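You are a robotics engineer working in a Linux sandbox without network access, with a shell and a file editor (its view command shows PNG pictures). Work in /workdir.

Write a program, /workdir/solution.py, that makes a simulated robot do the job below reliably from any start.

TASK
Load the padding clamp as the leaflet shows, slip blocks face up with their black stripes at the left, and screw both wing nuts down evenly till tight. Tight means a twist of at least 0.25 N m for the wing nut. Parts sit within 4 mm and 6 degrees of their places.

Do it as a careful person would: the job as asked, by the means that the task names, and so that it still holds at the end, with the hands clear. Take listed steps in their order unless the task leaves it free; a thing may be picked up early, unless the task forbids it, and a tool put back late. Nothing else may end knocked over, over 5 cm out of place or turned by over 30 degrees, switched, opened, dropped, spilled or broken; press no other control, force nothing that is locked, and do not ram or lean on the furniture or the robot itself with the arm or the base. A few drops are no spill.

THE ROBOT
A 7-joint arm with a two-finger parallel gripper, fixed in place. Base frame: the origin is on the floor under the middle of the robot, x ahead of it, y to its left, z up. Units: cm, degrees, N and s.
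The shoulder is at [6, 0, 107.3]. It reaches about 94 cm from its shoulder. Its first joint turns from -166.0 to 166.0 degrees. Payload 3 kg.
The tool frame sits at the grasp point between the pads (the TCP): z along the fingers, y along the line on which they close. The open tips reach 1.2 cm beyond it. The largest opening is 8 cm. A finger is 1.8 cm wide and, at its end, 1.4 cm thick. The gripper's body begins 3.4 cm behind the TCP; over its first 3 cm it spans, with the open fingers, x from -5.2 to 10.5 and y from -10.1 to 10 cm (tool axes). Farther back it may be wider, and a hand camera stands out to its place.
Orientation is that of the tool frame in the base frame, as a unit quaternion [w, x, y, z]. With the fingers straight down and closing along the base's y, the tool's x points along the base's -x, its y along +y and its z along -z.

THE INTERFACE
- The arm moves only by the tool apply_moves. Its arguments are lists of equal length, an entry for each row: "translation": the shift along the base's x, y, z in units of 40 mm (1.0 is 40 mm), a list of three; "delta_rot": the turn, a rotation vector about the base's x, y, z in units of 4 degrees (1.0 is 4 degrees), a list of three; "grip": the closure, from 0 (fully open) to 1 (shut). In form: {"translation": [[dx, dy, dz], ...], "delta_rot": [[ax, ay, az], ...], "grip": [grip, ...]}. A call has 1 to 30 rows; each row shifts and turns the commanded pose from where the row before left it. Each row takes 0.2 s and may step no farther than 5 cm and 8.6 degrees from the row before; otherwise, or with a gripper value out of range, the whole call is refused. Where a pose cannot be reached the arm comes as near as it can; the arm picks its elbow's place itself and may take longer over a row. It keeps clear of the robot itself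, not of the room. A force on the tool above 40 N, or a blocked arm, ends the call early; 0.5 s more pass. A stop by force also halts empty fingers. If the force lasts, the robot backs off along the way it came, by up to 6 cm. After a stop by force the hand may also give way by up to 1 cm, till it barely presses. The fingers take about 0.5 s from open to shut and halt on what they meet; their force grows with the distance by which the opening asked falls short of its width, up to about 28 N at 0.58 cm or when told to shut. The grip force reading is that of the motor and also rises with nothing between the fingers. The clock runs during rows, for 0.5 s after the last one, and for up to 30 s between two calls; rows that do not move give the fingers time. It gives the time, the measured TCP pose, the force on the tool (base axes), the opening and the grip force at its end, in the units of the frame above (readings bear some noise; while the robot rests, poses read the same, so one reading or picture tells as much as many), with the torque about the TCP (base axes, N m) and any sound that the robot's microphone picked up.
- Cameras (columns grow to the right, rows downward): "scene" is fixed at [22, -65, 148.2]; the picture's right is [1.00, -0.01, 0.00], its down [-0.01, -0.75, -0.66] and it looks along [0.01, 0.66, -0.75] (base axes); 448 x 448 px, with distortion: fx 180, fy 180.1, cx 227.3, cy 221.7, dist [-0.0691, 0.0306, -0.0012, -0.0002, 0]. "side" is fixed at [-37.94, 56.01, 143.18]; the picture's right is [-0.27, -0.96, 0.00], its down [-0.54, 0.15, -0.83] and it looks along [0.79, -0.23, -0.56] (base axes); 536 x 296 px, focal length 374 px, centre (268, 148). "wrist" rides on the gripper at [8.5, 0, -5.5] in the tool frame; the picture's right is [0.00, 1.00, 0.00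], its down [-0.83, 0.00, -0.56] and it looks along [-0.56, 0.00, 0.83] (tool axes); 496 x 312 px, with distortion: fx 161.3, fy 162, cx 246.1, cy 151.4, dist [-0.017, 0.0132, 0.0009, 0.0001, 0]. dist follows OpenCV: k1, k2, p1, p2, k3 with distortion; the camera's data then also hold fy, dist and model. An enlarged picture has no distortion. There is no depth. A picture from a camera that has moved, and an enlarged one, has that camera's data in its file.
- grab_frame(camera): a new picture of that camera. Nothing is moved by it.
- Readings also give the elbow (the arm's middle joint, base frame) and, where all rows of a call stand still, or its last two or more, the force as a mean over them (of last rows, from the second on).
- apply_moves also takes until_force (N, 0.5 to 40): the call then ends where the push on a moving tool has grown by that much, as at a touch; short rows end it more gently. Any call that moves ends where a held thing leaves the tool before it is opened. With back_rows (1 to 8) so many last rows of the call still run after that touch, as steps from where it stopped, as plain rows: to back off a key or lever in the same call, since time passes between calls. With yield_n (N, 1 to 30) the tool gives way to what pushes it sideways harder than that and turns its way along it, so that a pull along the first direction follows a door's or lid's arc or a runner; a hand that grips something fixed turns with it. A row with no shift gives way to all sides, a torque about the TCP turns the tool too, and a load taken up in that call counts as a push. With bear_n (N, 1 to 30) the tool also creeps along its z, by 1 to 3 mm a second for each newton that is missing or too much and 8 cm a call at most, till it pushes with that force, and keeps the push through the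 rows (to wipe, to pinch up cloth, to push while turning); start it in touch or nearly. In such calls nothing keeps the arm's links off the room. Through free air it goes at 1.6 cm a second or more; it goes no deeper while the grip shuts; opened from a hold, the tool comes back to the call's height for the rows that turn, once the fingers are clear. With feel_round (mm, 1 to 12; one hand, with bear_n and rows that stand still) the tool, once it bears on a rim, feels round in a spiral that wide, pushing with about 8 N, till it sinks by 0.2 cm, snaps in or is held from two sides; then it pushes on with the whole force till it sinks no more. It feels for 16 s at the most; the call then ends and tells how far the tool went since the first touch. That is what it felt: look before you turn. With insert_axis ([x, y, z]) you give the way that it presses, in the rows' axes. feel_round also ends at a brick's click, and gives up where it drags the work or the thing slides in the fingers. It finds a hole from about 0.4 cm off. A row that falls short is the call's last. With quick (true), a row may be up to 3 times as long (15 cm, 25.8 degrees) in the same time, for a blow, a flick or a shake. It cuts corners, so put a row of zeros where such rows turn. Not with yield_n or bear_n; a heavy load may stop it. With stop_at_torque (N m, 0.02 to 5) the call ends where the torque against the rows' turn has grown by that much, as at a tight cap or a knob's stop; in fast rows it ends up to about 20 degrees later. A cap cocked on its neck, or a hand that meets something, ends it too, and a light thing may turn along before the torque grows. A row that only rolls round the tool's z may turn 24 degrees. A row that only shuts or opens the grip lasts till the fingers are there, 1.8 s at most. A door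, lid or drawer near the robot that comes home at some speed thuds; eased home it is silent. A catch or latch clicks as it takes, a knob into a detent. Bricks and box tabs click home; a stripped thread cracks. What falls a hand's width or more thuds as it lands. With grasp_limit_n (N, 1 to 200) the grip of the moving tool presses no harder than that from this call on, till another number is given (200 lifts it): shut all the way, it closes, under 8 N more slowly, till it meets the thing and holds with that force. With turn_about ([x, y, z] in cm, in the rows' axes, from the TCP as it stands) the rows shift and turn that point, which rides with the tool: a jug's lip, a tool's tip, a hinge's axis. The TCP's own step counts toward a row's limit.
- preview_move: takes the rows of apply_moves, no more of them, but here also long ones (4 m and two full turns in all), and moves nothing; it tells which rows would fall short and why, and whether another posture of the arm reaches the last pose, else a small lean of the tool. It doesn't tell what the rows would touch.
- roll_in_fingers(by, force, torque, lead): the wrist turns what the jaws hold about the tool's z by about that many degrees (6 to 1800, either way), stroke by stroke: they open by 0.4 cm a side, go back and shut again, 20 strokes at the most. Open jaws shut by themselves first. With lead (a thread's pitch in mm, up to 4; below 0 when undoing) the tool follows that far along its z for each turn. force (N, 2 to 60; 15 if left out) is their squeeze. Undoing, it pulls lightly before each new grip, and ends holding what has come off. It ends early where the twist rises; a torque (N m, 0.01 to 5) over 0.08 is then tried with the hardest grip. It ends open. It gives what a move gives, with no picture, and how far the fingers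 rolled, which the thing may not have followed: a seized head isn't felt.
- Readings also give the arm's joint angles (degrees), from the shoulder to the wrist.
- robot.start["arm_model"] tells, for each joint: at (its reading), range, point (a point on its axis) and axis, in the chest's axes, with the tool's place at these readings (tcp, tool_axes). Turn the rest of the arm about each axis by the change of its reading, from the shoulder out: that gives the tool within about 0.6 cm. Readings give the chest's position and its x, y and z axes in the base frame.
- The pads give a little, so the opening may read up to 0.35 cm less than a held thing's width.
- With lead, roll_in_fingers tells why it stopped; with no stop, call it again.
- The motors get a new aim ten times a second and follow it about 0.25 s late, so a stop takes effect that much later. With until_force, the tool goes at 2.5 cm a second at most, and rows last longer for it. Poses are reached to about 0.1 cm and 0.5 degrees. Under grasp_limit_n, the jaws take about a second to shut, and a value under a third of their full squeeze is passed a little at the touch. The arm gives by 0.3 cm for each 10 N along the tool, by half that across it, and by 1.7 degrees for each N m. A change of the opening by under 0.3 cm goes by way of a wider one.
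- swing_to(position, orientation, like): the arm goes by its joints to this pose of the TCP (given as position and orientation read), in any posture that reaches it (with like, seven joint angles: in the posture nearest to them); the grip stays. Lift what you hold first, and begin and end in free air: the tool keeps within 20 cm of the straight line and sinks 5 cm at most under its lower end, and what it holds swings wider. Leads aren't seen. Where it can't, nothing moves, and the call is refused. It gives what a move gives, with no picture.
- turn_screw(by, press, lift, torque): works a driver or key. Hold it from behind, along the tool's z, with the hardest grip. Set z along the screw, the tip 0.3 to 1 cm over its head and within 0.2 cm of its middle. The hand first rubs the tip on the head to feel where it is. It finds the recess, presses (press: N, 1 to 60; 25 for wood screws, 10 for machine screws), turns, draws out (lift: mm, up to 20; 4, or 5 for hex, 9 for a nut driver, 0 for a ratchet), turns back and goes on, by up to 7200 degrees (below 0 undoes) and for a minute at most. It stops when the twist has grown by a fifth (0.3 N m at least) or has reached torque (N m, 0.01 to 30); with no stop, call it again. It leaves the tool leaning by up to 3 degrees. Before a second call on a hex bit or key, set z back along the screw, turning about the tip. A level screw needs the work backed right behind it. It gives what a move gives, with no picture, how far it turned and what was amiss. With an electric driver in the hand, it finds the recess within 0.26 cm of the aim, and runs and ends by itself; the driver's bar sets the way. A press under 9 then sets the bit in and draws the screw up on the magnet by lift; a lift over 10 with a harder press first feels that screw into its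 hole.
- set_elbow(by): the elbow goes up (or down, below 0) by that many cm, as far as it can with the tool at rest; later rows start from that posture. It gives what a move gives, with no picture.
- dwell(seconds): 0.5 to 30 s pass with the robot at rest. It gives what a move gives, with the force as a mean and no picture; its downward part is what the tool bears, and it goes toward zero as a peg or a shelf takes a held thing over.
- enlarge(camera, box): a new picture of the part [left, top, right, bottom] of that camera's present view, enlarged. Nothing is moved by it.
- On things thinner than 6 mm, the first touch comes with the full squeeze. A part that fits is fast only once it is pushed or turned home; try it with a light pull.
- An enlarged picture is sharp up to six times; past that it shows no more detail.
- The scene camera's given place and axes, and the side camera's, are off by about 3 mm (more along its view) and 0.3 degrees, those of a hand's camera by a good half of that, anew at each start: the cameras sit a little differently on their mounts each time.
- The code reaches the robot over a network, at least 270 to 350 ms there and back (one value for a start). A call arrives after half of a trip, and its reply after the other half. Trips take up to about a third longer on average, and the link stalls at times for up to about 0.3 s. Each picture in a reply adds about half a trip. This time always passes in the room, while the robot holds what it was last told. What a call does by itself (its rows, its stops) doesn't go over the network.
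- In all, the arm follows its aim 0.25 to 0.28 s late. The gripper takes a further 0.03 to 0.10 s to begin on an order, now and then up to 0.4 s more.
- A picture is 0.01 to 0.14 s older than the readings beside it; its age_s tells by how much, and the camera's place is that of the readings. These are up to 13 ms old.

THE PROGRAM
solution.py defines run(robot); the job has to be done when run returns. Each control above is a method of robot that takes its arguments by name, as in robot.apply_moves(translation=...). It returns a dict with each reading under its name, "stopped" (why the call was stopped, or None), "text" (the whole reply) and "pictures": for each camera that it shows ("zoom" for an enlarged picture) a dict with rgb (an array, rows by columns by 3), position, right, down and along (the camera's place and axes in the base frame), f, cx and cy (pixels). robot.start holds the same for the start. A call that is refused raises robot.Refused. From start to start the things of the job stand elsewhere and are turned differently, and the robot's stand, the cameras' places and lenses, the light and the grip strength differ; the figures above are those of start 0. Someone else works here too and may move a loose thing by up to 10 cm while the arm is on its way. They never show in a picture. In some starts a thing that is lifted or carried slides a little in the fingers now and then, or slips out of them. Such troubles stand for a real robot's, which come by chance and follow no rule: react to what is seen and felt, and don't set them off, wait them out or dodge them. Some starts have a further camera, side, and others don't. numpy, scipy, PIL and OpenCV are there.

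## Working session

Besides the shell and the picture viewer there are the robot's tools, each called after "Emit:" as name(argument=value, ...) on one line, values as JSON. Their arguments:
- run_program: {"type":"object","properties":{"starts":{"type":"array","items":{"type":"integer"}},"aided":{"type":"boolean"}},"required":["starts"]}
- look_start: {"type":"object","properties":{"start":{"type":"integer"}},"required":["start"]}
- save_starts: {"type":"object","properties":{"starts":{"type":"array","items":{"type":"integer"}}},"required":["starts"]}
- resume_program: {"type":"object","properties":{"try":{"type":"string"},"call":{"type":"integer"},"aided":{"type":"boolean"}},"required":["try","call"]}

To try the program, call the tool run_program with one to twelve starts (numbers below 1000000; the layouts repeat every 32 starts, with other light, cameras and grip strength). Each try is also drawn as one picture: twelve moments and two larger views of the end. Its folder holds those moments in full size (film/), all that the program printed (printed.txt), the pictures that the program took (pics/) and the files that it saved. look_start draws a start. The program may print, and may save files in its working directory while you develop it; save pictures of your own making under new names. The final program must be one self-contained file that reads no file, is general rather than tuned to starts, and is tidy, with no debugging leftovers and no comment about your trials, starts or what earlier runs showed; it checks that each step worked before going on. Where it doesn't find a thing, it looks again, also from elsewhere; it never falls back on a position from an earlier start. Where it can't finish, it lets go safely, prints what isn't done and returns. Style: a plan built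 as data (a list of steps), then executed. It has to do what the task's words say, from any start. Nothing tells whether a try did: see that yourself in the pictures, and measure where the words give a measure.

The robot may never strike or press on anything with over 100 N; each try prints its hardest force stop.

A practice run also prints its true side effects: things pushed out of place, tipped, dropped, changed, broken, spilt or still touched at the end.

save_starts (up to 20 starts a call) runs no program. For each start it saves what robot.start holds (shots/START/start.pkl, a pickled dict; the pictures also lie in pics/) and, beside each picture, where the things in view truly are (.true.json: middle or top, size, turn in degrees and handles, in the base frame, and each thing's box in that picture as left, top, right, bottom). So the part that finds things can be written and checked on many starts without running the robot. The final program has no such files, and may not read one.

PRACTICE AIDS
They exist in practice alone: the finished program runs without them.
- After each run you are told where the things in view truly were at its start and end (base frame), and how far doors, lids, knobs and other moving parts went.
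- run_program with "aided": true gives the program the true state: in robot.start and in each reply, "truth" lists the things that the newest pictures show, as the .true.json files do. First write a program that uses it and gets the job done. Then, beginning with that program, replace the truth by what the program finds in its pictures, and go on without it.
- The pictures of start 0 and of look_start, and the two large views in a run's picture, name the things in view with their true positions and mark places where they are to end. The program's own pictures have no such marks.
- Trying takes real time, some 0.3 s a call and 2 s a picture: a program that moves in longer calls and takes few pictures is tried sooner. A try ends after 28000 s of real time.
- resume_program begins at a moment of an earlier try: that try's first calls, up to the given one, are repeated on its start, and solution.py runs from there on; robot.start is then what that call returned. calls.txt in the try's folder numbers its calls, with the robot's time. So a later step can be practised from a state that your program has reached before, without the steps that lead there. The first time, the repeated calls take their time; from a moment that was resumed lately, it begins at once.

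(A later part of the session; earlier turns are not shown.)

Emit:
run_program(starts=[142023,143048,144073,145098,146123,147148,148173,149198,150223,151248,152273,153298])

```text
start 142023: the program ran to its end; ended at 1046 s after 448 calls; force stops 0; side effects: none; picture: runs/092_start142023/film.png
truly, at the start (base frame, cm): yellow slip block middle [30.4, 57.3, 76.8], turned -47.0 degrees; pink slip block middle [22.2, 53.8, 76.8], turned -44.0 degrees; white slip block middle [53.8, 16.4, 76.8], turned -39.0 degrees; green slip block middle [67.8, 21.1, 76.8], turned -12.0 degrees; plywood pressing board middle [78.7, 26.6, 76.8], turned -35.0 degrees; brown clamp bar middle [28.7, 38.4, 76.7], turned -43.0 degrees; wing nut middle [36.2, 72.3, 77.0], turned -90.0 degrees; wing nut middle [24.6, 71.0, 77.0], turned -50.0 degrees; padding clamp middle [44.0, 41.2, 81.9], turned -45.0 degrees; leaflet middle [55.9, 53.1, 89.3], turned -45.0 degrees
truly, at the end (base frame, cm): yellow slip block middle [44.0, 41.0, 78.3], turned -45.0 degrees; pink slip block middle [43.9, 41.2, 79.9], turned -45.0 degrees; white slip block middle [44.0, 41.2, 81.5], turned -45.0 degrees; green slip block middle [44.0, 41.1, 83.1], turned -45.0 degrees; plywood pressing board middle [44.0, 41.2, 84.7], turned -44.0 degrees; brown clamp bar middle [44.0, 41.1, 86.2], turned -44.0 degrees; wing nut middle [37.0, 48.1, 88.0], turned -13.0 degrees; wing nut middle [50.9, 34.2, 88.0], turned -93.0 degrees; padding clamp middle [44.0, 41.1, 81.9], turned -45.0 degrees; leaflet middle [55.9, 53.1, 89.3], turned -45.0 degrees; red wrapped booklet pack middle [66.8, 67.3, 98.1], turned 135.0 degrees; red wrapped booklet pack middle [66.8, 67.5, 94.7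], turned 135.0 degrees
The clamp is loaded and both wing nuts are tight.

start 143048: the program ran to its end; ended at 1144 s after 480 calls; force stops 0; side effects: none; picture: runs/092_start143048/film.png
truly, at the start (base frame, cm): yellow slip block middle [32.9, 54.7, 76.8], turned -49.0 degrees; pink slip block middle [25.8, 44.9, 76.8], turned 129.0 degrees; white slip block middle [58.5, 11.7, 76.8], turned -69.0 degrees; green slip block middle [64.5, 20.2, 76.8], turned -40.0 degrees; plywood pressing board middle [76.1, 25.5, 76.8], turned 4.0 degrees; brown clamp bar middle [44.0, 28.1, 76.7], turned -41.0 degrees; wing nut middle [38.2, 66.0, 77.0], turned 178.0 degrees; wing nut middle [23.1, 73.2, 77.0], turned 179.0 degrees; padding clamp middle [47.5, 37.6, 81.9], turned -45.0 degrees
truly, at the end (base frame, cm): yellow slip block middle [47.7, 37.6, 78.3], turned -45.0 degrees; pink slip block middle [47.5, 37.6, 79.9], turned -45.0 degrees; white slip block middle [47.5, 37.6, 81.5], turned -45.0 degrees; green slip block middle [47.5, 37.7, 83.1], turned -45.0 degrees; plywood pressing board middle [47.6, 37.5, 84.7], turned -46.0 degrees; brown clamp bar middle [47.6, 37.6, 86.2], turned -45.0 degrees; wing nut middle [40.6, 44.5, 88.0], turned -93.0 degrees; wing nut middle [54.4, 30.7, 88.0], turned -101.0 degrees; padding clamp middle [47.5, 37.6, 81.9], turned -45.0 degrees; leaflet middle [59.4, 49.5, 89.3], turned -45.0 degrees; red wrapped booklet pack middle [70.3, 63.8, 98.1], turned 135.0 degrees; red wrapped booklet pack middle [70.4, 63.9, 94.7], turned 135.0 degrees
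The clamp is loaded and both wing nuts are tight.

start 144073: the program ran to its end; ended at 1079 s after 443 calls; force stops 0; side effects: none; picture: runs/092_start144073/film.png
truly, at the start (base frame, cm): yellow slip block middle [18.0, 55.4, 76.8], turned -41.0 degrees; pink slip block middle [8.6, 50.8, 76.8], turned 158.0 degrees; white slip block middle [42.8, 14.5, 76.8], turned -48.0 degrees; green slip block middle [50.1, 21.3, 76.8], turned -50.0 degrees; plywood pressing board middle [66.0, 19.5, 76.8], turned -140.0 degrees; brown clamp bar middle [27.4, 30.0, 76.7], turned -43.0 degrees; wing nut middle [25.1, 69.5, 77.0], turned 99.0 degrees; wing nut middle [5.1, 63.1, 77.0], turned -141.0 degrees; padding clamp middle [33.4, 37.6, 81.9], turned -45.0 degrees; leaflet middle [45.3, 49.5, 89.3], turned -45.0 degrees
truly, at the end (base frame, cm): yellow slip block middle [33.4, 37.7, 78.3], turned -45.0 degrees; pink slip block middle [33.4, 37.7, 79.9], turned -45.0 degrees; white slip block middle [33.4, 37.6, 81.5], turned -45.0 degrees; green slip block middle [33.5, 37.6, 83.1], turned -45.0 degrees; plywood pressing board middle [33.4, 37.5, 84.7], turned 135.0 degrees; brown clamp bar middle [33.4, 37.6, 86.2], turned -44.0 degrees; wing nut middle [26.5, 44.6, 88.0], turned 172.0 degrees; wing nut middle [40.3, 30.7, 88.0], turned -85.0 degrees; leaflet middle [45.3, 49.5, 89.3], turned -45.0 degrees; padding clamp middle [33.4, 37.6, 81.9], turned -45.0 degrees; red wrapped booklet pack middle [56.2, 63.8, 98.1], turned 135.0 degrees; red wrapped booklet pack middle [56.2, 63.9, 94.7], turned 135.0 degrees
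The clamp is loaded and both wing nuts are tight.

start 145098: the program ran to its end; ended at 1155 s after 469 calls; force stops 0; side effects: none; picture: runs/092_start145098/film.png
truly, at the start (base frame, cm): yellow slip block middle [28.5, 55.4, 76.8], turned -38.0 degrees; pink slip block middle [24.1, 46.1, 76.8], turned -30.0 degrees; white slip block middle [59.5, 13.8, 76.8], turned -38.0 degrees; green slip block middle [64.7, 22.0, 76.8], turned -42.0 degrees; plywood pressing board middle [83.5, 24.4, 76.8], turned 135.0 degrees; brown clamp bar middle [42.9, 29.7, 76.7], turned -49.0 degrees; wing nut middle [29.3, 66.7, 77.0], turned -53.0 degrees; wing nut middle [18.1, 64.8, 77.0], turned 35.0 degrees; padding clamp middle [47.5, 37.6, 81.9], turned -45.0 degrees; leaflet middle [59.0, 49.2, 89.3], turned -45.0 degrees
truly, at the end (base frame, cm): yellow slip block middle [47.5, 37.8, 78.3], turned -45.0 degrees; pink slip block middle [47.4, 37.6, 79.9], turned -45.0 degrees; white slip block middle [47.6, 37.5, 81.5], turned -45.0 degrees; green slip block middle [47.7, 37.6, 83.1], turned -45.0 degrees; plywood pressing board middle [47.5, 37.8, 84.7], turned 135.0 degrees; brown clamp bar middle [47.6, 37.7, 86.2], turned -45.0 degrees; wing nut middle [40.6, 44.6, 88.0], turned -74.0 degrees; wing nut middle [54.4, 30.7, 88.0], turned 78.0 degrees; leaflet middle [59.0, 49.2, 89.3], turned -45.0 degrees; padding clamp middle [47.5, 37.6, 81.9], turned -45.0 degrees; red wrapped booklet pack middle [70.3, 63.8, 98.1], turned 135.0 degrees; red wrapped booklet pack middle [70.4, 63.9, 94.7], turned 135.0 degrees
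Trouble: stopped in row 7: the held thing left the tool; the commanded pose is now the measured one
The clamp is loaded and both wing nuts are tight.

start 146123: the program ran to its end; ended at 1165 s after 486 calls; force stops 0; side effects: none; picture: runs/092_start146123/film.png
truly, at the start (base frame, cm): yellow slip block middle [29.2, 58.3, 76.8], turned -45.0 degrees; pink slip block middle [21.5, 50.1, 76.8], turned 139.0 degrees; white slip block middle [58.2, 14.5, 76.8], turned -41.0 degrees; green slip block middle [66.3, 17.9, 76.8], turned -47.0 degrees; plywood pressing board middle [79.9, 22.1, 76.8], turned -104.0 degrees; brown clamp bar middle [41.9, 27.6, 76.7], turned -30.0 degrees; wing nut middle [37.8, 50.7, 77.0], turned 19.0 degrees; wing nut middle [38.8, 66.0, 77.0], turned -108.0 degrees; padding clamp middle [47.5, 37.6, 81.9], turned -45.0 degrees
truly, at the end (base frame, cm): yellow slip block middle [47.5, 37.6, 78.3], turned -45.0 degrees; pink slip block middle [47.5, 37.8, 79.9], turned -45.0 degrees; white slip block middle [47.5, 37.7, 81.5], turned -45.0 degrees; green slip block middle [47.5, 37.8, 83.1], turned -45.0 degrees; plywood pressing board middle [47.5, 37.8, 84.7], turned -45.0 degrees; brown clamp bar middle [47.5, 37.7, 86.2], turned -45.0 degrees; wing nut middle [54.4, 30.7, 88.0], turned 78.0 degrees; wing nut middle [40.6, 44.6, 88.0], turned -1.0 degrees; leaflet middle [59.4, 49.5, 89.3], turned -45.0 degrees; padding clamp middle [47.5, 37.6, 81.9], turned -45.0 degrees; red wrapped booklet pack middle [70.3, 63.8, 98.1], turned 135.0 degrees; red wrapped booklet pack middle [70.4, 63.9, 94.7], turned 135.0 degrees
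Trouble: the pressing board does not lie in its place
The clamp is loaded and both wing nuts are tight.

start 147148: the program ran to its end; ended at 1112 s after 467 calls; force stops 0; side effects: none; picture: runs/092_start147148/film.png
truly, at the start (base frame, cm): yellow slip block middle [29.1, 62.0, 76.8], turned -34.0 degrees; pink slip block middle [24.0, 52.8, 76.8], turned -38.0 degrees; white slip block middle [60.0, 17.9, 76.8], turned -44.0 degrees; green slip block middle [62.8, 29.3, 76.8], turned 134.0 degrees; plywood pressing board middle [80.8, 22.8, 76.8], turned -122.0 degrees; brown clamp bar middle [39.8, 37.7, 76.7], turned -38.0 degrees; wing nut middle [33.4, 70.9, 77.0], turned 80.0 degrees; wing nut middle [25.6, 78.1, 77.0], turned 130.0 degrees
truly, at the end (base frame, cm): yellow slip block middle [47.6, 44.8, 78.3], turned -45.0 degrees; pink slip block middle [47.4, 44.8, 79.9], turned -45.0 degrees; white slip block middle [47.6, 44.8, 81.5], turned -45.0 degrees; green slip block middle [47.4, 44.8, 83.1], turned -45.0 degrees; plywood pressing board middle [47.5, 44.8, 84.7], turned -45.0 degrees; brown clamp bar middle [47.5, 44.7, 86.2], turned -45.0 degrees; wing nut middle [40.6, 51.6, 88.0], turned 164.0 degrees; wing nut middle [54.4, 37.7, 88.0], turned 84.0 degrees; padding clamp middle [47.5, 44.7, 81.9], turned -45.0 degrees; leaflet middle [59.4, 56.6, 89.3], turned -45.0 degrees; red wrapped booklet pack middle [70.3, 70.8, 98.1], turned 135.0 degrees; red wrapped booklet pack middle [70.4, 71.0, 94.7], turned 135.0 degrees
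The clamp is loaded and both wing nuts are tight.

start 148173: the program ran to its end; ended at 1226 s after 489 calls; force stops 0; side effects: none; picture: runs/092_start148173/film.png
truly, at the start (base frame, cm): yellow slip block middle [25.6, 57.4, 76.8], turned -57.0 degrees; pink slip block middle [9.1, 59.1, 76.8], turned 137.0 degrees; white slip block middle [52.9, 18.3, 76.8], turned -36.0 degrees; green slip block middle [63.0, 23.2, 76.8], turned -45.0 degrees; plywood pressing board middle [78.3, 28.2, 76.8], turned -38.0 degrees; brown clamp bar middle [36.1, 32.5, 76.7], turned -44.0 degrees; wing nut middle [32.9, 71.6, 77.0], turned -127.0 degrees; wing nut middle [12.6, 69.7, 77.0], turned 149.0 degrees; padding clamp middle [44.0, 41.2, 81.9], turned -45.0 degrees; leaflet middle [55.9, 53.1, 89.3], turned -45.0 degrees
truly, at the end (base frame, cm): yellow slip block middle [44.0, 41.3, 78.3], turned -45.0 degrees; pink slip block middle [44.0, 41.2, 79.9], turned -45.0 degrees; white slip block middle [44.1, 41.2, 81.5], turned -45.0 degrees; green slip block middle [44.0, 41.1, 83.1], turned -45.0 degrees; plywood pressing board middle [44.0, 41.2, 84.7], turned -45.0 degrees; brown clamp bar middle [44.0, 41.2, 86.2], turned -45.0 degrees; wing nut middle [37.1, 48.1, 88.0], turned -15.0 degrees; wing nut middle [50.9, 34.2, 88.0], turned 81.0 degrees; padding clamp middle [44.0, 41.2, 81.9], turned -45.0 degrees; leaflet middle [55.9, 53.1, 89.3], turned -45.0 degrees; red wrapped booklet pack middle [66.8, 67.3, 98.1], turned 135.0 degrees; red wrapped booklet pack middle [66.8, 67.5, 94.7], turned 135.0 degrees
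Trouble: stopped in row 16: the held thing left the tool; the commanded pose is now the measured one
Trouble: stopped in row 9: the held thing left the tool; the commanded pose is now the measured one
The clamp is loaded and both wing nuts are tight.

start 149198: the program ran to its end; ended at 1097 s after 454 calls; force stops 0; side effects: none; picture: runs/092_start149198/film.png
truly, at the start (base frame, cm): yellow slip block middle [31.6, 45.8, 76.8], turned -63.0 degrees; pink slip block middle [18.9, 44.7, 76.8], turned -40.0 degrees; white slip block middle [59.5, 3.8, 76.8], turned -48.0 degrees; green slip block middle [66.1, 8.5, 76.8], turned -41.0 degrees; plywood pressing board middle [77.8, 16.4, 76.8], turned 68.0 degrees; brown clamp bar middle [43.2, 19.8, 76.7], turned -28.0 degrees; wing nut middle [35.0, 60.1, 77.0], turned 94.0 degrees; wing nut middle [27.7, 62.3, 77.0], turned 156.0 degrees; padding clamp middle [47.5, 30.5, 81.9], turned -45.0 degrees; leaflet middle [58.7, 42.6, 89.3], turned -44.0 degrees; red wrapped booklet pack middle [70.3, 56.7, 98.1], turned 135.0 degrees; red wrapped booklet pack middle [70.4, 56.9, 94.7], turned 135.0 degrees
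truly, at the end (base frame, cm): yellow slip block middle [47.5, 30.6, 78.3], turned -45.0 degrees; pink slip block middle [47.6, 30.7, 79.9], turned -45.0 degrees; white slip block middle [47.5, 30.7, 81.5], turned -45.0 degrees; green slip block middle [47.6, 30.7, 83.1], turned -45.0 degrees; plywood pressing board middle [47.6, 30.5, 84.7], turned 135.0 degrees; brown clamp bar middle [47.4, 30.6, 86.2], turned -45.0 degrees; wing nut middle [40.6, 37.5, 88.0], turned -179.0 degrees; wing nut middle [54.4, 23.6, 88.0], turned 146.0 degrees; leaflet middle [58.7, 42.6, 89.3], turned -44.0 degrees; padding clamp middle [47.5, 30.6, 81.9], turned -45.0 degrees; red wrapped booklet pack middle [70.3, 56.7, 98.1], turned 135.0 degrees; red wrapped booklet pack middle [70.4, 56.9, 94.7], turned 135.0 degrees
The clamp is loaded and both wing nuts are tight.

start 150223: the program ran to its end; ended at 1381 s after 563 calls; force stops 0; side effects: none; picture: runs/092_start150223/film.png
truly, at the start (base frame, cm): yellow slip block middle [11.1, 69.1, 76.8], turned -17.0 degrees; pink slip block middle [10.0, 51.8, 76.8], turned -49.0 degrees; white slip block middle [48.8, 16.0, 76.8], turned 149.0 degrees; green slip block middle [53.4, 24.4, 76.8], turned -43.0 degrees; plywood pressing board middle [67.8, 23.8, 76.8], turned -50.0 degrees; brown clamp bar middle [31.7, 32.5, 76.7], turned -47.0 degrees; wing nut middle [26.7, 75.0, 77.0], turned -117.0 degrees; wing nut middle [24.7, 65.9, 77.0], turned 58.0 degrees; padding clamp middle [36.9, 41.2, 81.9], turned -45.0 degrees; leaflet middle [48.8, 53.1, 89.3], turned -45.0 degrees
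truly, at the end (base frame, cm): yellow slip block middle [36.8, 41.2, 78.3], turned -45.0 degrees; pink slip block middle [36.9, 41.1, 79.9], turned -45.0 degrees; white slip block middle [37.0, 41.2, 81.5], turned -45.0 degrees; green slip block middle [36.9, 41.0, 83.1], turned -45.0 degrees; plywood pressing board middle [36.9, 41.1, 84.7], turned -45.0 degrees; brown clamp bar middle [36.8, 41.1, 86.2], turned -45.0 degrees; wing nut middle [30.0, 48.1, 88.0], turned -2.0 degrees; wing nut middle [43.8, 34.2, 88.0], turned -91.0 degrees; leaflet middle [48.8, 53.1, 89.3], turned -45.0 degrees; padding clamp middle [36.9, 41.1, 81.9], turned -45.0 degrees; red wrapped booklet pack middle [59.7, 67.3, 98.1], turned 135.0 degrees; red wrapped booklet pack middle [59.8, 67.5, 94.7], turned 135.0 degrees
Trouble: stopped in row 9: the held thing left the tool; the commanded pose is now the measured one
Trouble: stopped in row 9: the held thing left the tool; the commanded pose is now the measured one
Trouble: stopped in row 15: the held thing left the tool; the commanded pose is now the measured one
Trouble: stopped in row 7: the held thing left the tool; the commanded pose is now the measured one
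Trouble: the fingers missed the right wing nut
The clamp is loaded and both wing nuts are tight.

start 151248: the program ran to its end; ended at 1091 s after 434 calls; force stops 0; side effects: none; picture: runs/092_start151248/film.png
truly, at the start (base frame, cm): yellow slip block middle [26.1, 59.4, 76.8], turned -48.0 degrees; pink slip block middle [18.8, 53.5, 76.8], turned 135.0 degrees; white slip block middle [59.4, 10.5, 76.8], turned 167.0 degrees; green slip block middle [60.5, 26.6, 76.8], turned -46.0 degrees; plywood pressing board middle [77.7, 26.7, 76.8], turned -41.0 degrees; brown clamp bar middle [42.6, 27.1, 76.7], turned -59.0 degrees; wing nut middle [36.0, 71.8, 77.0], turned -85.0 degrees; wing nut middle [25.9, 72.9, 77.0], turned -55.0 degrees; padding clamp middle [44.0, 41.2, 81.9], turned -45.0 degrees; leaflet middle [55.4, 52.9, 89.3], turned -45.0 degrees; paste brush middle [84.1, 36.1, 76.8], turned 143.0 degrees
truly, at the end (base frame, cm): yellow slip block middle [44.0, 41.2, 78.3], turned -45.0 degrees; pink slip block middle [44.1, 41.2, 79.9], turned -45.0 degrees; white slip block middle [43.9, 41.3, 81.5], turned -45.0 degrees; green slip block middle [44.2, 41.2, 83.1], turned -45.0 degrees; plywood pressing board middle [43.9, 41.1, 84.7], turned -45.0 degrees; brown clamp bar middle [43.8, 41.2, 86.2], turned -45.0 degrees; wing nut middle [37.1, 48.1, 88.0], turned 4.0 degrees; wing nut middle [50.9, 34.2, 88.0], turned -98.0 degrees; leaflet middle [55.4, 52.9, 89.3], turned -45.0 degrees; padding clamp middle [44.0, 41.1, 81.9], turned -45.0 degrees; red wrapped booklet pack middle [66.8, 67.3, 98.1], turned 135.0 degrees; red wrapped booklet pack middle [66.8, 67.5, 94.7], turned 135.0 degrees
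The clamp is loaded and both wing nuts are tight.

start 152273: the program ran to its end; ended at 1207 s after 481 calls; force stops 0; side effects: none; picture: runs/092_start152273/film.png
truly, at the start (base frame, cm): yellow slip block middle [64.7, 29.8, 76.8], turned -76.0 degrees; pink slip block middle [55.2, 30.6, 76.8], turned -81.0 degrees; white slip block middle [55.6, -19.5, 76.8], turned 73.0 degrees; green slip block middle [65.4, -14.7, 76.8], turned -92.0 degrees; plywood pressing board middle [76.7, -28.8, 76.8], turned 11.0 degrees; brown clamp bar middle [56.2, 4.8, 76.7], turned -96.0 degrees; wing nut middle [76.4, 34.6, 77.0], turned -151.0 degrees; wing nut middle [84.8, 37.2, 77.0], turned 16.0 degrees
truly, at the end (base frame, cm): yellow slip block middle [65.3, 8.0, 78.3], turned -90.0 degrees; pink slip block middle [65.1, 8.1, 79.9], turned -90.0 degrees; white slip block middle [65.1, 8.0, 81.5], turned -90.0 degrees; green slip block middle [65.3, 8.1, 83.1], turned -90.0 degrees; plywood pressing board middle [65.0, 8.1, 84.7], turned 90.0 degrees; brown clamp bar middle [65.3, 7.9, 86.2], turned -90.0 degrees; wing nut middle [65.2, -1.8, 88.0], turned -63.0 degrees; wing nut middle [65.2, 17.8, 88.0], turned 150.0 degrees; padding clamp middle [65.2, 8.0, 81.9], turned -90.0 degrees; leaflet middle [82.1, 8.0, 89.3], turned -90.0 degrees; red wrapped booklet pack middle [99.8, 10.4, 98.1], turned 90.0 degrees; red wrapped booklet pack middle [100.0, 10.5, 94.7], turned 90.0 degrees
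Trouble: the fingers missed the pink slip block
The clamp is loaded and both wing nuts are tight.

start 153298: the program ran to its end; ended at 1145 s after 468 calls; force stops 0; side effects: none; picture: runs/092_start153298/film.png
truly, at the start (base frame, cm): yellow slip block middle [16.1, 61.0, 76.8], turned 149.0 degrees; pink slip block middle [15.6, 47.2, 76.8], turned -46.0 degrees; white slip block middle [51.1, 14.5, 76.8], turned -42.0 degrees; green slip block middle [53.8, 25.7, 76.8], turned -58.0 degrees; plywood pressing board middle [70.8, 19.4, 76.8], turned -141.0 degrees; brown clamp bar middle [34.1, 27.8, 76.7], turned -35.0 degrees; wing nut middle [26.9, 69.2, 77.0], turned 45.0 degrees; wing nut middle [15.7, 75.5, 77.0], turned 122.0 degrees; padding clamp middle [36.9, 41.2, 81.9], turned -45.0 degrees; leaflet middle [48.8, 53.1, 89.3], turned -45.0 degrees
truly, at the end (base frame, cm): yellow slip block middle [37.0, 41.3, 78.3], turned -45.0 degrees; pink slip block middle [37.0, 41.2, 79.9], turned -45.0 degrees; white slip block middle [36.8, 41.2, 81.5], turned -45.0 degrees; green slip block middle [37.1, 41.2, 83.1], turned -45.0 degrees; plywood pressing board middle [37.0, 41.1, 84.7], turned 135.0 degrees; brown clamp bar middle [36.8, 41.0, 86.2], turned -45.0 degrees; wing nut middle [30.0, 48.1, 88.0], turned 28.0 degrees; wing nut middle [43.8, 34.2, 88.0], turned 163.0 degrees; padding clamp middle [36.9, 41.1, 81.9], turned -45.0 degrees; leaflet middle [48.8, 53.1, 89.3], turned -45.0 degrees; red wrapped booklet pack middle [59.7, 67.3, 98.1], turned 135.0 degrees; red wrapped booklet pack middle [59.8, 67.5, 94.7], turned 135.0 degrees
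Trouble: stopped in row 12: the held thing left the tool; the commanded pose is now the measured one
The clamp is loaded and both wing nuts are tight.
```

View /workdir/runs/092_start150223/film.png

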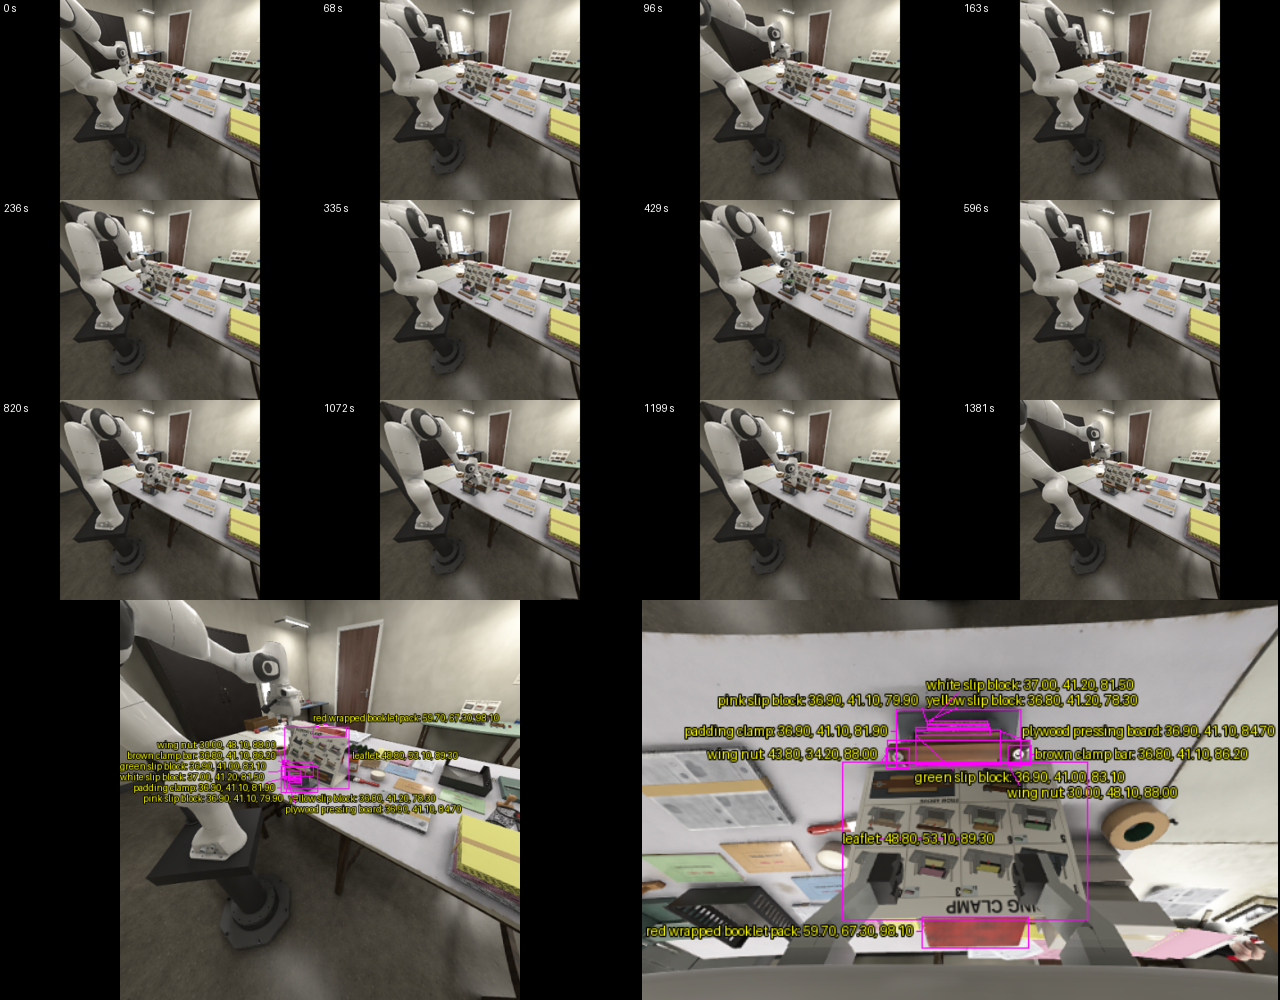

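```bash
cd /workdir && ls runs/092_start150223 && tail -n 25 runs/092_start150223/calls.txt | cut -c1-260
```

```text
calls.txt
film
film.png
pics
printed.txt
solution.py
539 1332.7 s apply_moves
540 1334.0 s apply_moves
541 1335.7 s apply_moves
542 1337.9 s apply_moves
543 1339.7 s apply_moves
544 1341.9 s apply_moves
545 1343.4 s apply_moves
546 1344.7 s apply_moves
547 1346.2 s apply_moves
548 1349.4 s apply_moves
549 1350.7 s apply_moves
550 1352.5 s apply_moves
551 1353.8 s apply_moves
552 1355.7 s apply_moves
553 1359.2 s apply_moves
554 1361.9 s apply_moves
555 1364.2 s apply_moves
556 1365.5 s apply_moves
557 1367.0 s apply_moves
558 1370.2 s apply_moves
559 1371.5 s apply_moves
560 1373.3 s apply_moves
561 1374.6 s apply_moves
562 1376.5 s apply_moves
563 1381.2 s apply_moves
```

Emit:
run_program(starts=[154323,155348,156373,157398,158423,159448,160473,161498,162523,163548])

```text
start 154323: the program ran to its end; ended at 1214 s after 510 calls; force stops 0; side effects: none; picture: runs/093_start154323/film.png
truly, at the start (base frame, cm): yellow slip block middle [35.3, 56.5, 76.8], turned -36.0 degrees; pink slip block middle [21.0, 55.1, 76.8], turned 105.0 degrees; white slip block middle [57.4, 18.0, 76.8], turned -52.0 degrees; green slip block middle [66.0, 26.1, 76.8], turned -49.0 degrees; plywood pressing board middle [79.7, 19.0, 76.8], turned 39.0 degrees; brown clamp bar middle [43.0, 33.3, 76.7], turned -47.0 degrees; wing nut middle [35.9, 70.8, 77.0], turned -46.0 degrees; wing nut middle [34.4, 78.7, 77.0], turned -87.0 degrees; padding clamp middle [51.1, 41.2, 81.9], turned -45.0 degrees; leaflet middle [62.4, 52.9, 89.3], turned -44.0 degrees
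truly, at the end (base frame, cm): yellow slip block middle [51.2, 41.2, 78.3], turned -45.0 degrees; pink slip block middle [51.1, 41.2, 79.9], turned -45.0 degrees; white slip block middle [51.2, 41.2, 81.5], turned -45.0 degrees; green slip block middle [51.0, 41.3, 83.1], turned -45.0 degrees; plywood pressing board middle [51.1, 41.2, 84.7], turned -46.0 degrees; brown clamp bar middle [51.1, 41.2, 86.2], turned -45.0 degrees; wing nut middle [58.0, 34.2, 88.0], turned 78.0 degrees; wing nut middle [44.1, 48.1, 88.0], turned -122.0 degrees; leaflet middle [62.4, 52.9, 89.3], turned -44.0 degrees; padding clamp middle [51.0, 41.1, 81.9], turned -45.0 degrees; red wrapped booklet pack middle [73.9, 67.3, 98.1], turned 135.0 degrees; red wrapped booklet pack middle [73.9, 67.5, 94.7], turned 135.0 degrees
Trouble: stopped in row 10: the held thing left the tool; the commanded pose is now the measured one
Trouble: stopped in row 15: the held thing left the tool; the commanded pose is now the measured one
Trouble: stopped in row 21: the held thing left the tool; the commanded pose is now the measured one
The clamp is loaded and both wing nuts are tight.

start 155348: the program ran to its end; ended at 1118 s after 469 calls; force stops 0; side effects: none; picture: runs/093_start155348/film.png
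truly, at the start (base frame, cm): yellow slip block middle [30.9, 54.8, 76.8], turned -67.0 degrees; pink slip block middle [23.5, 46.7, 76.8], turned -52.0 degrees; white slip block middle [57.0, 14.8, 76.8], turned -36.0 degrees; green slip block middle [63.8, 21.4, 76.8], turned -41.0 degrees; plywood pressing board middle [75.7, 22.2, 76.8], turned -49.0 degrees; brown clamp bar middle [38.7, 30.4, 76.7], turned -35.0 degrees; wing nut middle [16.8, 60.8, 77.0], turned 141.0 degrees; wing nut middle [22.4, 67.8, 77.0], turned -150.0 degrees
truly, at the end (base frame, cm): yellow slip block middle [47.5, 37.8, 78.3], turned -45.0 degrees; pink slip block middle [47.5, 37.5, 79.9], turned -46.0 degrees; white slip block middle [47.5, 37.7, 81.5], turned -45.0 degrees; green slip block middle [47.5, 37.4, 83.1], turned -45.0 degrees; plywood pressing board middle [47.6, 37.5, 84.7], turned -45.0 degrees; brown clamp bar middle [47.6, 37.6, 86.2], turned -45.0 degrees; wing nut middle [54.4, 30.6, 88.0], turned 78.0 degrees; wing nut middle [40.6, 44.6, 88.0], turned -83.0 degrees; padding clamp middle [47.5, 37.6, 81.9], turned -45.0 degrees; leaflet middle [59.4, 49.5, 89.3], turned -45.0 degrees; red wrapped booklet pack middle [70.3, 63.8, 98.1], turned 135.0 degrees; red wrapped booklet pack middle [70.4, 63.9, 94.7], turned 135.0 degrees
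The clamp is loaded and both wing nuts are tight.

start 156373: the program ran to its end; ended at 1081 s after 463 calls; force stops 0; side effects: none; picture: runs/093_start156373/film.png
truly, at the start (base frame, cm): yellow slip block middle [15.1, 63.9, 76.8], turned 140.0 degrees; pink slip block middle [13.0, 49.7, 76.8], turned -47.0 degrees; white slip block middle [48.5, 13.1, 76.8], turned -48.0 degrees; green slip block middle [57.5, 21.4, 76.8], turned -57.0 degrees; plywood pressing board middle [62.0, 8.1, 76.8], turned -128.0 degrees; brown clamp bar middle [33.4, 31.5, 76.7], turned -40.0 degrees; wing nut middle [28.8, 53.1, 77.0], turned -46.0 degrees; wing nut middle [27.2, 60.5, 77.0], turned 31.0 degrees; padding clamp middle [40.4, 37.6, 81.9], turned -45.0 degrees; leaflet middle [52.4, 49.5, 89.3], turned -45.0 degrees; red wrapped booklet pack middle [63.3, 63.8, 98.1], turned 135.0 degrees
truly, at the end (base frame, cm): yellow slip block middle [40.4, 37.6, 78.3], turned -45.0 degrees; pink slip block middle [40.5, 37.8, 79.9], turned -45.0 degrees; white slip block middle [40.6, 37.6, 81.5], turned -45.0 degrees; green slip block middle [40.5, 37.6, 83.1], turned -45.0 degrees; plywood pressing board middle [40.5, 37.8, 84.7], turned -45.0 degrees; brown clamp bar middle [40.5, 37.7, 86.2], turned -45.0 degrees; wing nut middle [47.4, 30.7, 88.0], turned 84.0 degrees; wing nut middle [33.5, 44.5, 88.0], turned 84.0 degrees; leaflet middle [52.4, 49.5, 89.3], turned -45.0 degrees; padding clamp middle [40.5, 37.6, 81.9], turned -45.0 degrees; red wrapped booklet pack middle [63.3, 63.8, 98.1], turned 135.0 degrees; red wrapped booklet pack middle [63.3, 63.9, 94.7], turned 135.0 degrees
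The clamp is loaded and both wing nuts are tight.

start 157398: the program ran to its end; ended at 1095 s after 458 calls; force stops 0; side effects: none; picture: runs/093_start157398/film.png
truly, at the start (base frame, cm): yellow slip block middle [24.9, 71.1, 76.8], turned -137.0 degrees; pink slip block middle [30.6, 51.8, 76.8], turned -48.0 degrees; white slip block middle [65.3, 14.5, 76.8], turned -50.0 degrees; green slip block middle [69.6, 22.3, 76.8], turned -47.0 degrees; plywood pressing board middle [81.2, 24.8, 76.8], turned -41.0 degrees; brown clamp bar middle [42.9, 34.3, 76.7], turned -47.0 degrees; wing nut middle [32.0, 64.2, 77.0], turned 27.0 degrees; wing nut middle [41.0, 80.6, 77.0], turned 75.0 degrees; padding clamp middle [51.1, 41.2, 81.9], turned -45.0 degrees; leaflet middle [63.0, 53.1, 89.3], turned -45.0 degrees
truly, at the end (base frame, cm): yellow slip block middle [51.2, 41.2, 78.3], turned -45.0 degrees; pink slip block middle [51.0, 41.3, 79.9], turned -45.0 degrees; white slip block middle [51.0, 41.2, 81.5], turned -45.0 degrees; green slip block middle [51.2, 41.1, 83.1], turned -45.0 degrees; plywood pressing board middle [51.0, 41.3, 84.7], turned -45.0 degrees; brown clamp bar middle [51.0, 41.2, 86.2], turned -45.0 degrees; wing nut middle [57.9, 34.2, 88.0], turned 78.0 degrees; wing nut middle [44.1, 48.1, 88.0], turned -96.0 degrees; padding clamp middle [51.0, 41.2, 81.9], turned -45.0 degrees; leaflet middle [63.0, 53.1, 89.3], turned -45.0 degrees; red wrapped booklet pack middle [73.9, 67.3, 98.1], turned 135.0 degrees; red wrapped booklet pack middle [73.9, 67.5, 94.7], turned 135.0 degrees
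The clamp is loaded and both wing nuts are tight.

start 158423: the program ran to its end; ended at 1027 s after 425 calls; force stops 0; side effects: none; picture: runs/093_start158423/film.png
truly, at the start (base frame, cm): yellow slip block middle [23.0, 59.8, 76.8], turned -42.0 degrees; pink slip block middle [12.8, 58.1, 76.8], turned 130.0 degrees; white slip block middle [49.1, 22.6, 76.8], turned 149.0 degrees; green slip block middle [58.7, 27.9, 76.8], turned -51.0 degrees; plywood pressing board middle [72.2, 30.8, 76.8], turned 126.0 degrees; brown clamp bar middle [28.2, 44.7, 76.7], turned 133.0 degrees; wing nut middle [23.2, 74.1, 77.0], turned 67.0 degrees; wing nut middle [13.7, 77.4, 77.0], turned -36.0 degrees; padding clamp middle [40.4, 44.7, 81.9], turned -45.0 degrees; leaflet middle [49.2, 59.0, 89.3], turned -44.0 degrees
truly, at the end (base frame, cm): yellow slip block middle [40.5, 44.8, 78.3], turned -45.0 degrees; pink slip block middle [40.3, 44.7, 79.9], turned -45.0 degrees; white slip block middle [40.5, 44.6, 81.5], turned -45.0 degrees; green slip block middle [40.4, 44.5, 83.1], turned -45.0 degrees; plywood pressing board middle [40.4, 44.7, 84.7], turned 135.0 degrees; brown clamp bar middle [40.4, 44.6, 86.2], turned 135.0 degrees; wing nut middle [33.5, 51.6, 88.0], turned 169.0 degrees; wing nut middle [47.4, 37.7, 88.0], turned -88.0 degrees; leaflet middle [49.2, 59.0, 89.3], turned -44.0 degrees; padding clamp middle [40.4, 44.7, 81.9], turned -45.0 degrees; red wrapped booklet pack middle [63.3, 70.8, 98.1], turned 135.0 degrees; red wrapped booklet pack middle [63.3, 71.0, 94.7], turned 135.0 degrees
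The clamp is loaded and both wing nuts are tight.

start 159448: the program ran to its end; ended at 1410 s after 694 calls; force stops 0; side effects: none; picture: runs/093_start159448/film.png
truly, at the start (base frame, cm): yellow slip block middle [33.4, 57.4, 76.8], turned -52.0 degrees; pink slip block middle [26.4, 49.8, 76.8], turned -40.0 degrees; white slip block middle [58.6, 17.6, 76.8], turned 110.0 degrees; green slip block middle [66.4, 26.0, 76.8], turned -50.0 degrees; plywood pressing board middle [81.4, 27.8, 76.8], turned 131.0 degrees; brown clamp bar middle [43.2, 32.3, 76.7], turned -45.0 degrees; wing nut middle [46.2, 72.3, 77.0], turned 67.0 degrees; wing nut middle [32.2, 71.3, 77.0], turned -48.0 degrees
truly, at the end (base frame, cm): yellow slip block middle [51.1, 41.4, 78.4], turned -45.0 degrees; pink slip block middle [51.1, 41.2, 80.0], turned -45.0 degrees; white slip block middle [51.0, 41.3, 81.6], turned -45.0 degrees; green slip block middle [51.0, 41.2, 83.2], turned -45.0 degrees; plywood pressing board middle [51.0, 41.3, 84.8], turned 135.0 degrees; brown clamp bar middle [51.1, 41.3, 86.3], turned -45.0 degrees; wing nut middle [53.5, 67.8, 77.2], turned 93.0 degrees; wing nut middle [58.0, 34.2, 88.7], turned 120.0 degrees; padding clamp middle [51.1, 41.1, 81.9], turned -45.0 degrees; leaflet middle [63.0, 53.1, 89.3], turned -45.0 degrees; red wrapped booklet pack middle [73.9, 67.3, 98.1], turned 135.0 degrees; red wrapped booklet pack middle [73.9, 67.5, 94.7], turned 135.0 degrees; red wrapped booklet pack middle [73.7, 67.4, 91.3], turned 133.0 degrees; red wrapped booklet pack middle [73.5, 67.7, 87.9], turned 135.0 degrees; red wrapped booklet pack middle [73.6, 67.5, 84.5], turned 132.0 degrees; red wrapped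 booklet pack middle [73.8, 67.5, 81.1], turned 132.0 degrees
Trouble: the fingers missed the left wing nut
Trouble: the left wing nut is not in sight
Trouble: the left wing nut is not in sight
Trouble: the left wing nut is not in sight
Trouble: the left wing nut is not in sight
Trouble: the left wing nut is not in sight
Trouble: the hand cannot get at the left wing nut
Trouble: the left wing nut is not in sight
Not done: start the left wing nut; screw both wing nuts down evenly till tight; try both wing nuts once more; take the hand away

start 160473: the program ran to its end; ended at 1190 s after 494 calls; force stops 0; side effects: none; picture: runs/093_start160473/film.png
truly, at the start (base frame, cm): yellow slip block middle [17.5, 68.0, 76.8], turned -43.0 degrees; pink slip block middle [10.2, 63.3, 76.8], turned -50.0 degrees; white slip block middle [44.7, 26.1, 76.8], turned -44.0 degrees; green slip block middle [54.2, 28.0, 76.8], turned -36.0 degrees; plywood pressing board middle [65.5, 34.0, 76.8], turned -53.0 degrees; brown clamp bar middle [31.0, 41.8, 76.7], turned -45.0 degrees; wing nut middle [21.8, 76.5, 77.0], turned -134.0 degrees; wing nut middle [27.8, 80.2, 77.0], turned -96.0 degrees; padding clamp middle [36.9, 48.2, 81.9], turned -45.0 degrees; leaflet middle [47.3, 60.9, 89.3], turned -46.0 degrees; paste brush middle [77.1, 43.1, 76.8], turned 143.0 degrees
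truly, at the end (base frame, cm): yellow slip block middle [36.8, 48.3, 78.3], turned -45.0 degrees; pink slip block middle [36.9, 48.3, 79.9], turned -45.0 degrees; white slip block middle [36.9, 48.4, 81.5], turned -45.0 degrees; green slip block middle [36.9, 48.3, 83.1], turned -45.0 degrees; plywood pressing board middle [36.9, 48.1, 84.7], turned -45.0 degrees; brown clamp bar middle [36.8, 48.2, 86.2], turned -46.0 degrees; wing nut middle [43.8, 41.2, 88.0], turned 172.0 degrees; wing nut middle [30.0, 55.2, 88.0], turned -69.0 degrees; leaflet middle [47.3, 60.9, 89.3], turned -46.0 degrees; padding clamp middle [36.9, 48.2, 81.9], turned -45.0 degrees; red wrapped booklet pack middle [59.7, 74.4, 98.1], turned 135.0 degrees; red wrapped booklet pack middle [59.8, 74.5, 94.7], turned 135.0 degrees
Trouble: stopped in row 12: the held thing left the tool; the commanded pose is now the measured one
The clamp is loaded and both wing nuts are tight.

start 161498: the program ran to its end; ended at 1076 s after 433 calls; force stops 0; side effects: none; picture: runs/093_start161498/film.png
truly, at the start (base frame, cm): yellow slip block middle [36.9, 61.9, 76.8], turned -43.0 degrees; pink slip block middle [28.3, 54.9, 76.8], turned -45.0 degrees; white slip block middle [62.5, 21.2, 76.8], turned -35.0 degrees; green slip block middle [69.7, 28.0, 76.8], turned -37.0 degrees; plywood pressing board middle [87.2, 20.7, 76.8], turned -137.0 degrees; brown clamp bar middle [45.0, 38.7, 76.7], turned -48.0 degrees; wing nut middle [42.3, 70.8, 77.0], turned 85.0 degrees; wing nut middle [28.2, 69.3, 77.0], turned -165.0 degrees; padding clamp middle [54.6, 44.7, 81.9], turned -45.0 degrees
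truly, at the end (base frame, cm): yellow slip block middle [54.6, 44.6, 78.3], turned -45.0 degrees; pink slip block middle [54.7, 44.6, 79.9], turned -45.0 degrees; white slip block middle [54.5, 44.7, 81.5], turned -45.0 degrees; green slip block middle [54.5, 44.7, 83.1], turned -45.0 degrees; plywood pressing board middle [54.6, 44.6, 84.7], turned 135.0 degrees; brown clamp bar middle [54.6, 44.8, 86.2], turned -45.0 degrees; wing nut middle [47.6, 51.6, 88.0], turned 163.0 degrees; wing nut middle [61.5, 37.8, 88.0], turned -90.0 degrees; padding clamp middle [54.6, 44.7, 81.9], turned -45.0 degrees; leaflet middle [66.5, 56.6, 89.3], turned -45.0 degrees; red wrapped booklet pack middle [77.4, 70.8, 98.1], turned 135.0 degrees; red wrapped booklet pack middle [77.4, 71.0, 94.7], turned 135.0 degrees
The clamp is loaded and both wing nuts are tight.

start 162523: the program ran to its end; ended at 1185 s after 483 calls; force stops 0; side effects: none; picture: runs/093_start162523/film.png
truly, at the start (base frame, cm): yellow slip block middle [22.2, 58.4, 76.8], turned -61.0 degrees; pink slip block middle [13.6, 53.5, 76.8], turned 137.0 degrees; white slip block middle [52.1, 18.2, 76.8], turned 167.0 degrees; green slip block middle [55.7, 29.4, 76.8], turned -46.0 degrees; plywood pressing board middle [70.3, 25.0, 76.8], turned 30.0 degrees; brown clamp bar middle [34.5, 35.7, 76.7], turned -38.0 degrees; wing nut middle [33.7, 74.2, 77.0], turned 25.0 degrees; wing nut middle [28.2, 78.9, 77.0], turned 167.0 degrees; padding clamp middle [40.4, 44.7, 81.9], turned -45.0 degrees; leaflet middle [52.4, 56.6, 89.3], turned -45.0 degrees
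truly, at the end (base frame, cm): yellow slip block middle [40.5, 44.7, 78.3], turned -46.0 degrees; pink slip block middle [40.6, 44.8, 79.9], turned -45.0 degrees; white slip block middle [40.4, 44.5, 81.5], turned -45.0 degrees; green slip block middle [40.5, 44.5, 83.1], turned -45.0 degrees; plywood pressing board middle [40.3, 44.7, 84.7], turned -45.0 degrees; brown clamp bar middle [40.4, 44.8, 86.2], turned -45.0 degrees; wing nut middle [33.5, 51.6, 88.0], turned -10.0 degrees; wing nut middle [47.4, 37.7, 88.0], turned -91.0 degrees; leaflet middle [52.4, 56.6, 89.3], turned -45.0 degrees; padding clamp middle [40.4, 44.7, 81.9], turned -45.0 degrees; red wrapped booklet pack middle [63.3, 70.8, 98.1], turned 135.0 degrees; red wrapped booklet pack middle [63.3, 71.0, 94.7], turned 135.0 degrees
Trouble: the white slip block is no longer where it was
The clamp is loaded and both wing nuts are tight.

start 163548: the program ran to its end; ended at 1061 s after 432 calls; force stops 0; side effects: none; picture: runs/093_start163548/film.png
truly, at the start (base frame, cm): yellow slip block middle [31.7, 62.1, 76.8], turned -43.0 degrees; pink slip block middle [21.5, 56.8, 76.8], turned -43.0 degrees; white slip block middle [52.5, 23.5, 76.8], turned 142.0 degrees; green slip block middle [65.0, 27.7, 76.8], turned -48.0 degrees; plywood pressing board middle [79.0, 22.7, 76.8], turned -124.0 degrees; brown clamp bar middle [36.2, 37.8, 76.7], turned -59.0 degrees; wing nut middle [41.6, 76.7, 77.0], turned 160.0 degrees; wing nut middle [27.7, 75.5, 77.0], turned -33.0 degrees; padding clamp middle [47.5, 44.7, 81.9], turned -45.0 degrees; leaflet middle [59.4, 56.6, 89.3], turned -45.0 degrees
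truly, at the end (base frame, cm): yellow slip block middle [47.6, 44.7, 78.3], turned -45.0 degrees; pink slip block middle [47.4, 44.8, 79.9], turned -45.0 degrees; white slip block middle [47.6, 44.8, 81.5], turned -45.0 degrees; green slip block middle [47.4, 44.8, 83.1], turned -45.0 degrees; plywood pressing board middle [47.7, 44.7, 84.7], turned -45.0 degrees; brown clamp bar middle [47.5, 44.8, 86.2], turned -46.0 degrees; wing nut middle [40.6, 51.6, 88.0], turned -95.0 degrees; wing nut middle [54.4, 37.7, 88.0], turned 77.0 degrees; leaflet middle [59.4, 56.6, 89.3], turned -45.0 degrees; padding clamp middle [47.5, 44.7, 81.9], turned -45.0 degrees; red wrapped booklet pack middle [70.3, 70.8, 98.1], turned 135.0 degrees; red wrapped booklet pack middle [70.4, 71.0, 94.7], turned 135.0 degrees
The clamp is loaded and both wing nuts are tight.
```

```bash
cd /workdir && cat dev/m4.py && ls runs/093_start159448/pics | grep zoom | grep png | tr '\n' ' ' | cut -c1-3000; echo; grep -n -v apply_moves runs/093_start159448/calls.txt | sed -n 30,70p | tr '\n' ';'
```

```text
import sys,glob,cv2,numpy as np,re
ims=[]
for a in sys.argv[2:]:
    run,rng=a.split(':'); lo,hi=map(int,rng.split('-'))
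    for f in sorted(glob.glob(f'/workdir/runs/{run}/pics/*_zoom.png')):
        n=int(re.search(r'(\d+)_zoom',f)[1])
        if lo<=n<=hi:
            im=cv2.imread(f); s=240/max(im.shape[:2]); im=cv2.resize(im,None,fx=s,fy=s,interpolation=cv2.INTER_AREA)
            c=np.zeros((200,240,3),np.uint8); h=min(200,im.shape[0]); c[:h,:im.shape[1]]=im[:h,:240]
            cv2.putText(c,str(n),(3,195),0,0.6,(0,255,255),2); ims.append(c)
C=int(sys.argv[1]); ims+=[np.zeros_like(ims[0])]*(-len(ims)%C)
cv2.imwrite('/workdir/pics/m4.png',np.vstack([np.hstack(ims[i:i+C]) for i in range(0,len(ims),C)]))
002_zoom.png 005_zoom.png 007_zoom.png 010_zoom.png 012_zoom.png 015_zoom.png 017_zoom.png 022_zoom.png 023_zoom.png 024_zoom.png 026_zoom.png 028_zoom.png 029_zoom.png 030_zoom.png 032_zoom.png 036_zoom.png 037_zoom.png 038_zoom.png 040_zoom.png 044_zoom.png 045_zoom.png 046_zoom.png 049_zoom.png 059_zoom.png 060_zoom.png 071_zoom.png 074_zoom.png 082_zoom.png 083_zoom.png 094_zoom.png 099_zoom.png 109_zoom.png 110_zoom.png 120_zoom.png 125_zoom.png 133_zoom.png 134_zoom.png 144_zoom.png 147_zoom.png 156_zoom.png 157_zoom.png 167_zoom.png 172_zoom.png 185_zoom.png 194_zoom.png 195_zoom.png 204_zoom.png 209_zoom.png 218_zoom.png 229_zoom.png 242_zoom.png 245_zoom.png 246_zoom.png 247_zoom.png 249_zoom.png 250_zoom.png 251_zoom.png 252_zoom.png 253_zoom.png 256_zoom.png 257_zoom.png 258_zoom.png 259_zoom.png 260_zoom.png 262_zoom.png 263_zoom.png 264_zoom.png 265_zoom.png 268_zoom.png 269_zoom.png 270_zoom.png 271_zoom.png 272_zoom.png 273_zoom.png 274_zoom.png 278_zoom.png 279_zoom.png 280_zoom.png 281_zoom.png 282_zoom.png 283_zoom.png 284_zoom.png 285_zoom.png 286_zoom.png 288_zoom.png 289_zoom.png 290_zoom.png 291_zoom.png 295_zoom.png 296_zoom.png 297_zoom.png 298_zoom.png 300_zoom.png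 301_zoom.png 302_zoom.png 303_zoom.png 304_zoom.png 305_zoom.png 306_zoom.png 307_zoom.png 308_zoom.png 314_zoom.png 317_zoom.png 318_zoom.png 319_zoom.png 320_zoom.png 321_zoom.png 322_zoom.png 323_zoom.png 326_zoom.png 327_zoom.png 329_zoom.png 330_zoom.png 331_zoom.png 332_zoom.png 333_zoom.png 334_zoom.png 335_zoom.png 337_zoom.png 338_zoom.png 339_zoom.png 340_zoom.png 341_zoom.png 342_zoom.png 343_zoom.png 347_zoom.png 348_zoom.png 349_zoom.png 350_zoom.png 351_zoom.png 352_zoom.png 353_zoom.png 354_zoom.png 355_zoom.png 357_zoom.png 358_zoom.png 359_zoom.png 362_zoom.png 363_zoom.png 364_zoom.png 365_zoom.png 368_zoom.png 369_zoom.png 370_zoom.png 371_zoom.png 372_zoom.png 373_zoom.png 374_zoom.png 375_zoom.png 376_zoom.png 381_zoom.png 384_zoom.png 385_zoom.png 386_zoom.png 387_zoom.png 389_zoom.png 390_zoom.png 391_zoom.png 392_zoom.png 395_zoom.png 396_zoom.png 397_zoom.png 398_zoom.png 399_zoom.png 400_zoom.png 401_zoom.png 402_zoom.png 403_zoom.png 406_zoom.png 407_zoom.png 408_zoom.png 409_zoom.png 410_zoom.png 414_zoom.png 415_zoom.png 416_zoom.png 417_zoom.png 418_zoom.png 419_zoom.png 420_zoom.png 421_zoom.png 422_zoom.png 424_zoom.png 425_zoom.png 426_zoom.png 427_zoom.png 430_zoom.png 431_zoom.png 432_zoom.png 435_zoom.png 436_zoom.png 437_zoom.png 438_zoom.png 439_zoom.png 440_zoom.png 441_zoom.png 442_zoom.png 443_zoom.png 448_zoom.png 451_zoom.png 452_zoom.png 453_zoom.png 454_zoom.png 455_zoom.png 456_zoom.png 457_zoom.png 458_zoom.png 462_zoom.png 463_zoom.png 464_zoom.png 465_zoom.png 466_zoom.png 467_zoom.png 468_zoom.png 469_zoom.png 470_zoom.png 473_zoom.png 474_zoom.png 475_zoom.png 476_zoom.png 477_zoom.png 480_zoom.png 481_zoom.png 482_zoom.png 483_zoom.png 484_zoom.png 485_zoom.png 486_zoom.png 487_zoom.png 488_zoom.png 491_zoom.p

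57:57 150.8 s enlarge;64:64 166.1 s enlarge;65:65 167.2 s enlarge;74:74 183.0 s enlarge;76:76 189.7 s swing_to;78:78 195.0 s enlarge;86:86 213.5 s enlarge;87:87 214.6 s enlarge;96:96 229.2 s enlarge;98:98 236.0 s swing_to;100:100 240.8 s enlarge;107:107 256.2 s enlarge;108:108 257.2 s enlarge;117:117 271.1 s enlarge;120:120 279.6 s enlarge;128:128 296.8 s enlarge;129:129 297.8 s enlarge;138:138 310.9 s enlarge;140:140 318.3 s swing_to;142:142 322.7 s enlarge;154:154 346.7 s enlarge;162:162 364.0 s enlarge;163:163 365.1 s enlarge;172:172 378.8 s enlarge;174:174 386.0 s swing_to;176:176 392.0 s enlarge;184:184 408.9 s enlarge;194:194 436.8 s enlarge;206:206 459.6 s enlarge;208:208 465.6 s swing_to;209:209 465.9 s enlarge;210:210 466.5 s enlarge;211:211 468.5 s enlarge;212:212 470.5 s enlarge;213:213 472.6 s enlarge;214:214 474.6 s enlarge;215:215 476.7 s enlarge;216:216 478.6 s enlarge;218:218 487.5 s swing_to;219:219 487.8 s enlarge;220:220 488.4 s enlarge;
```

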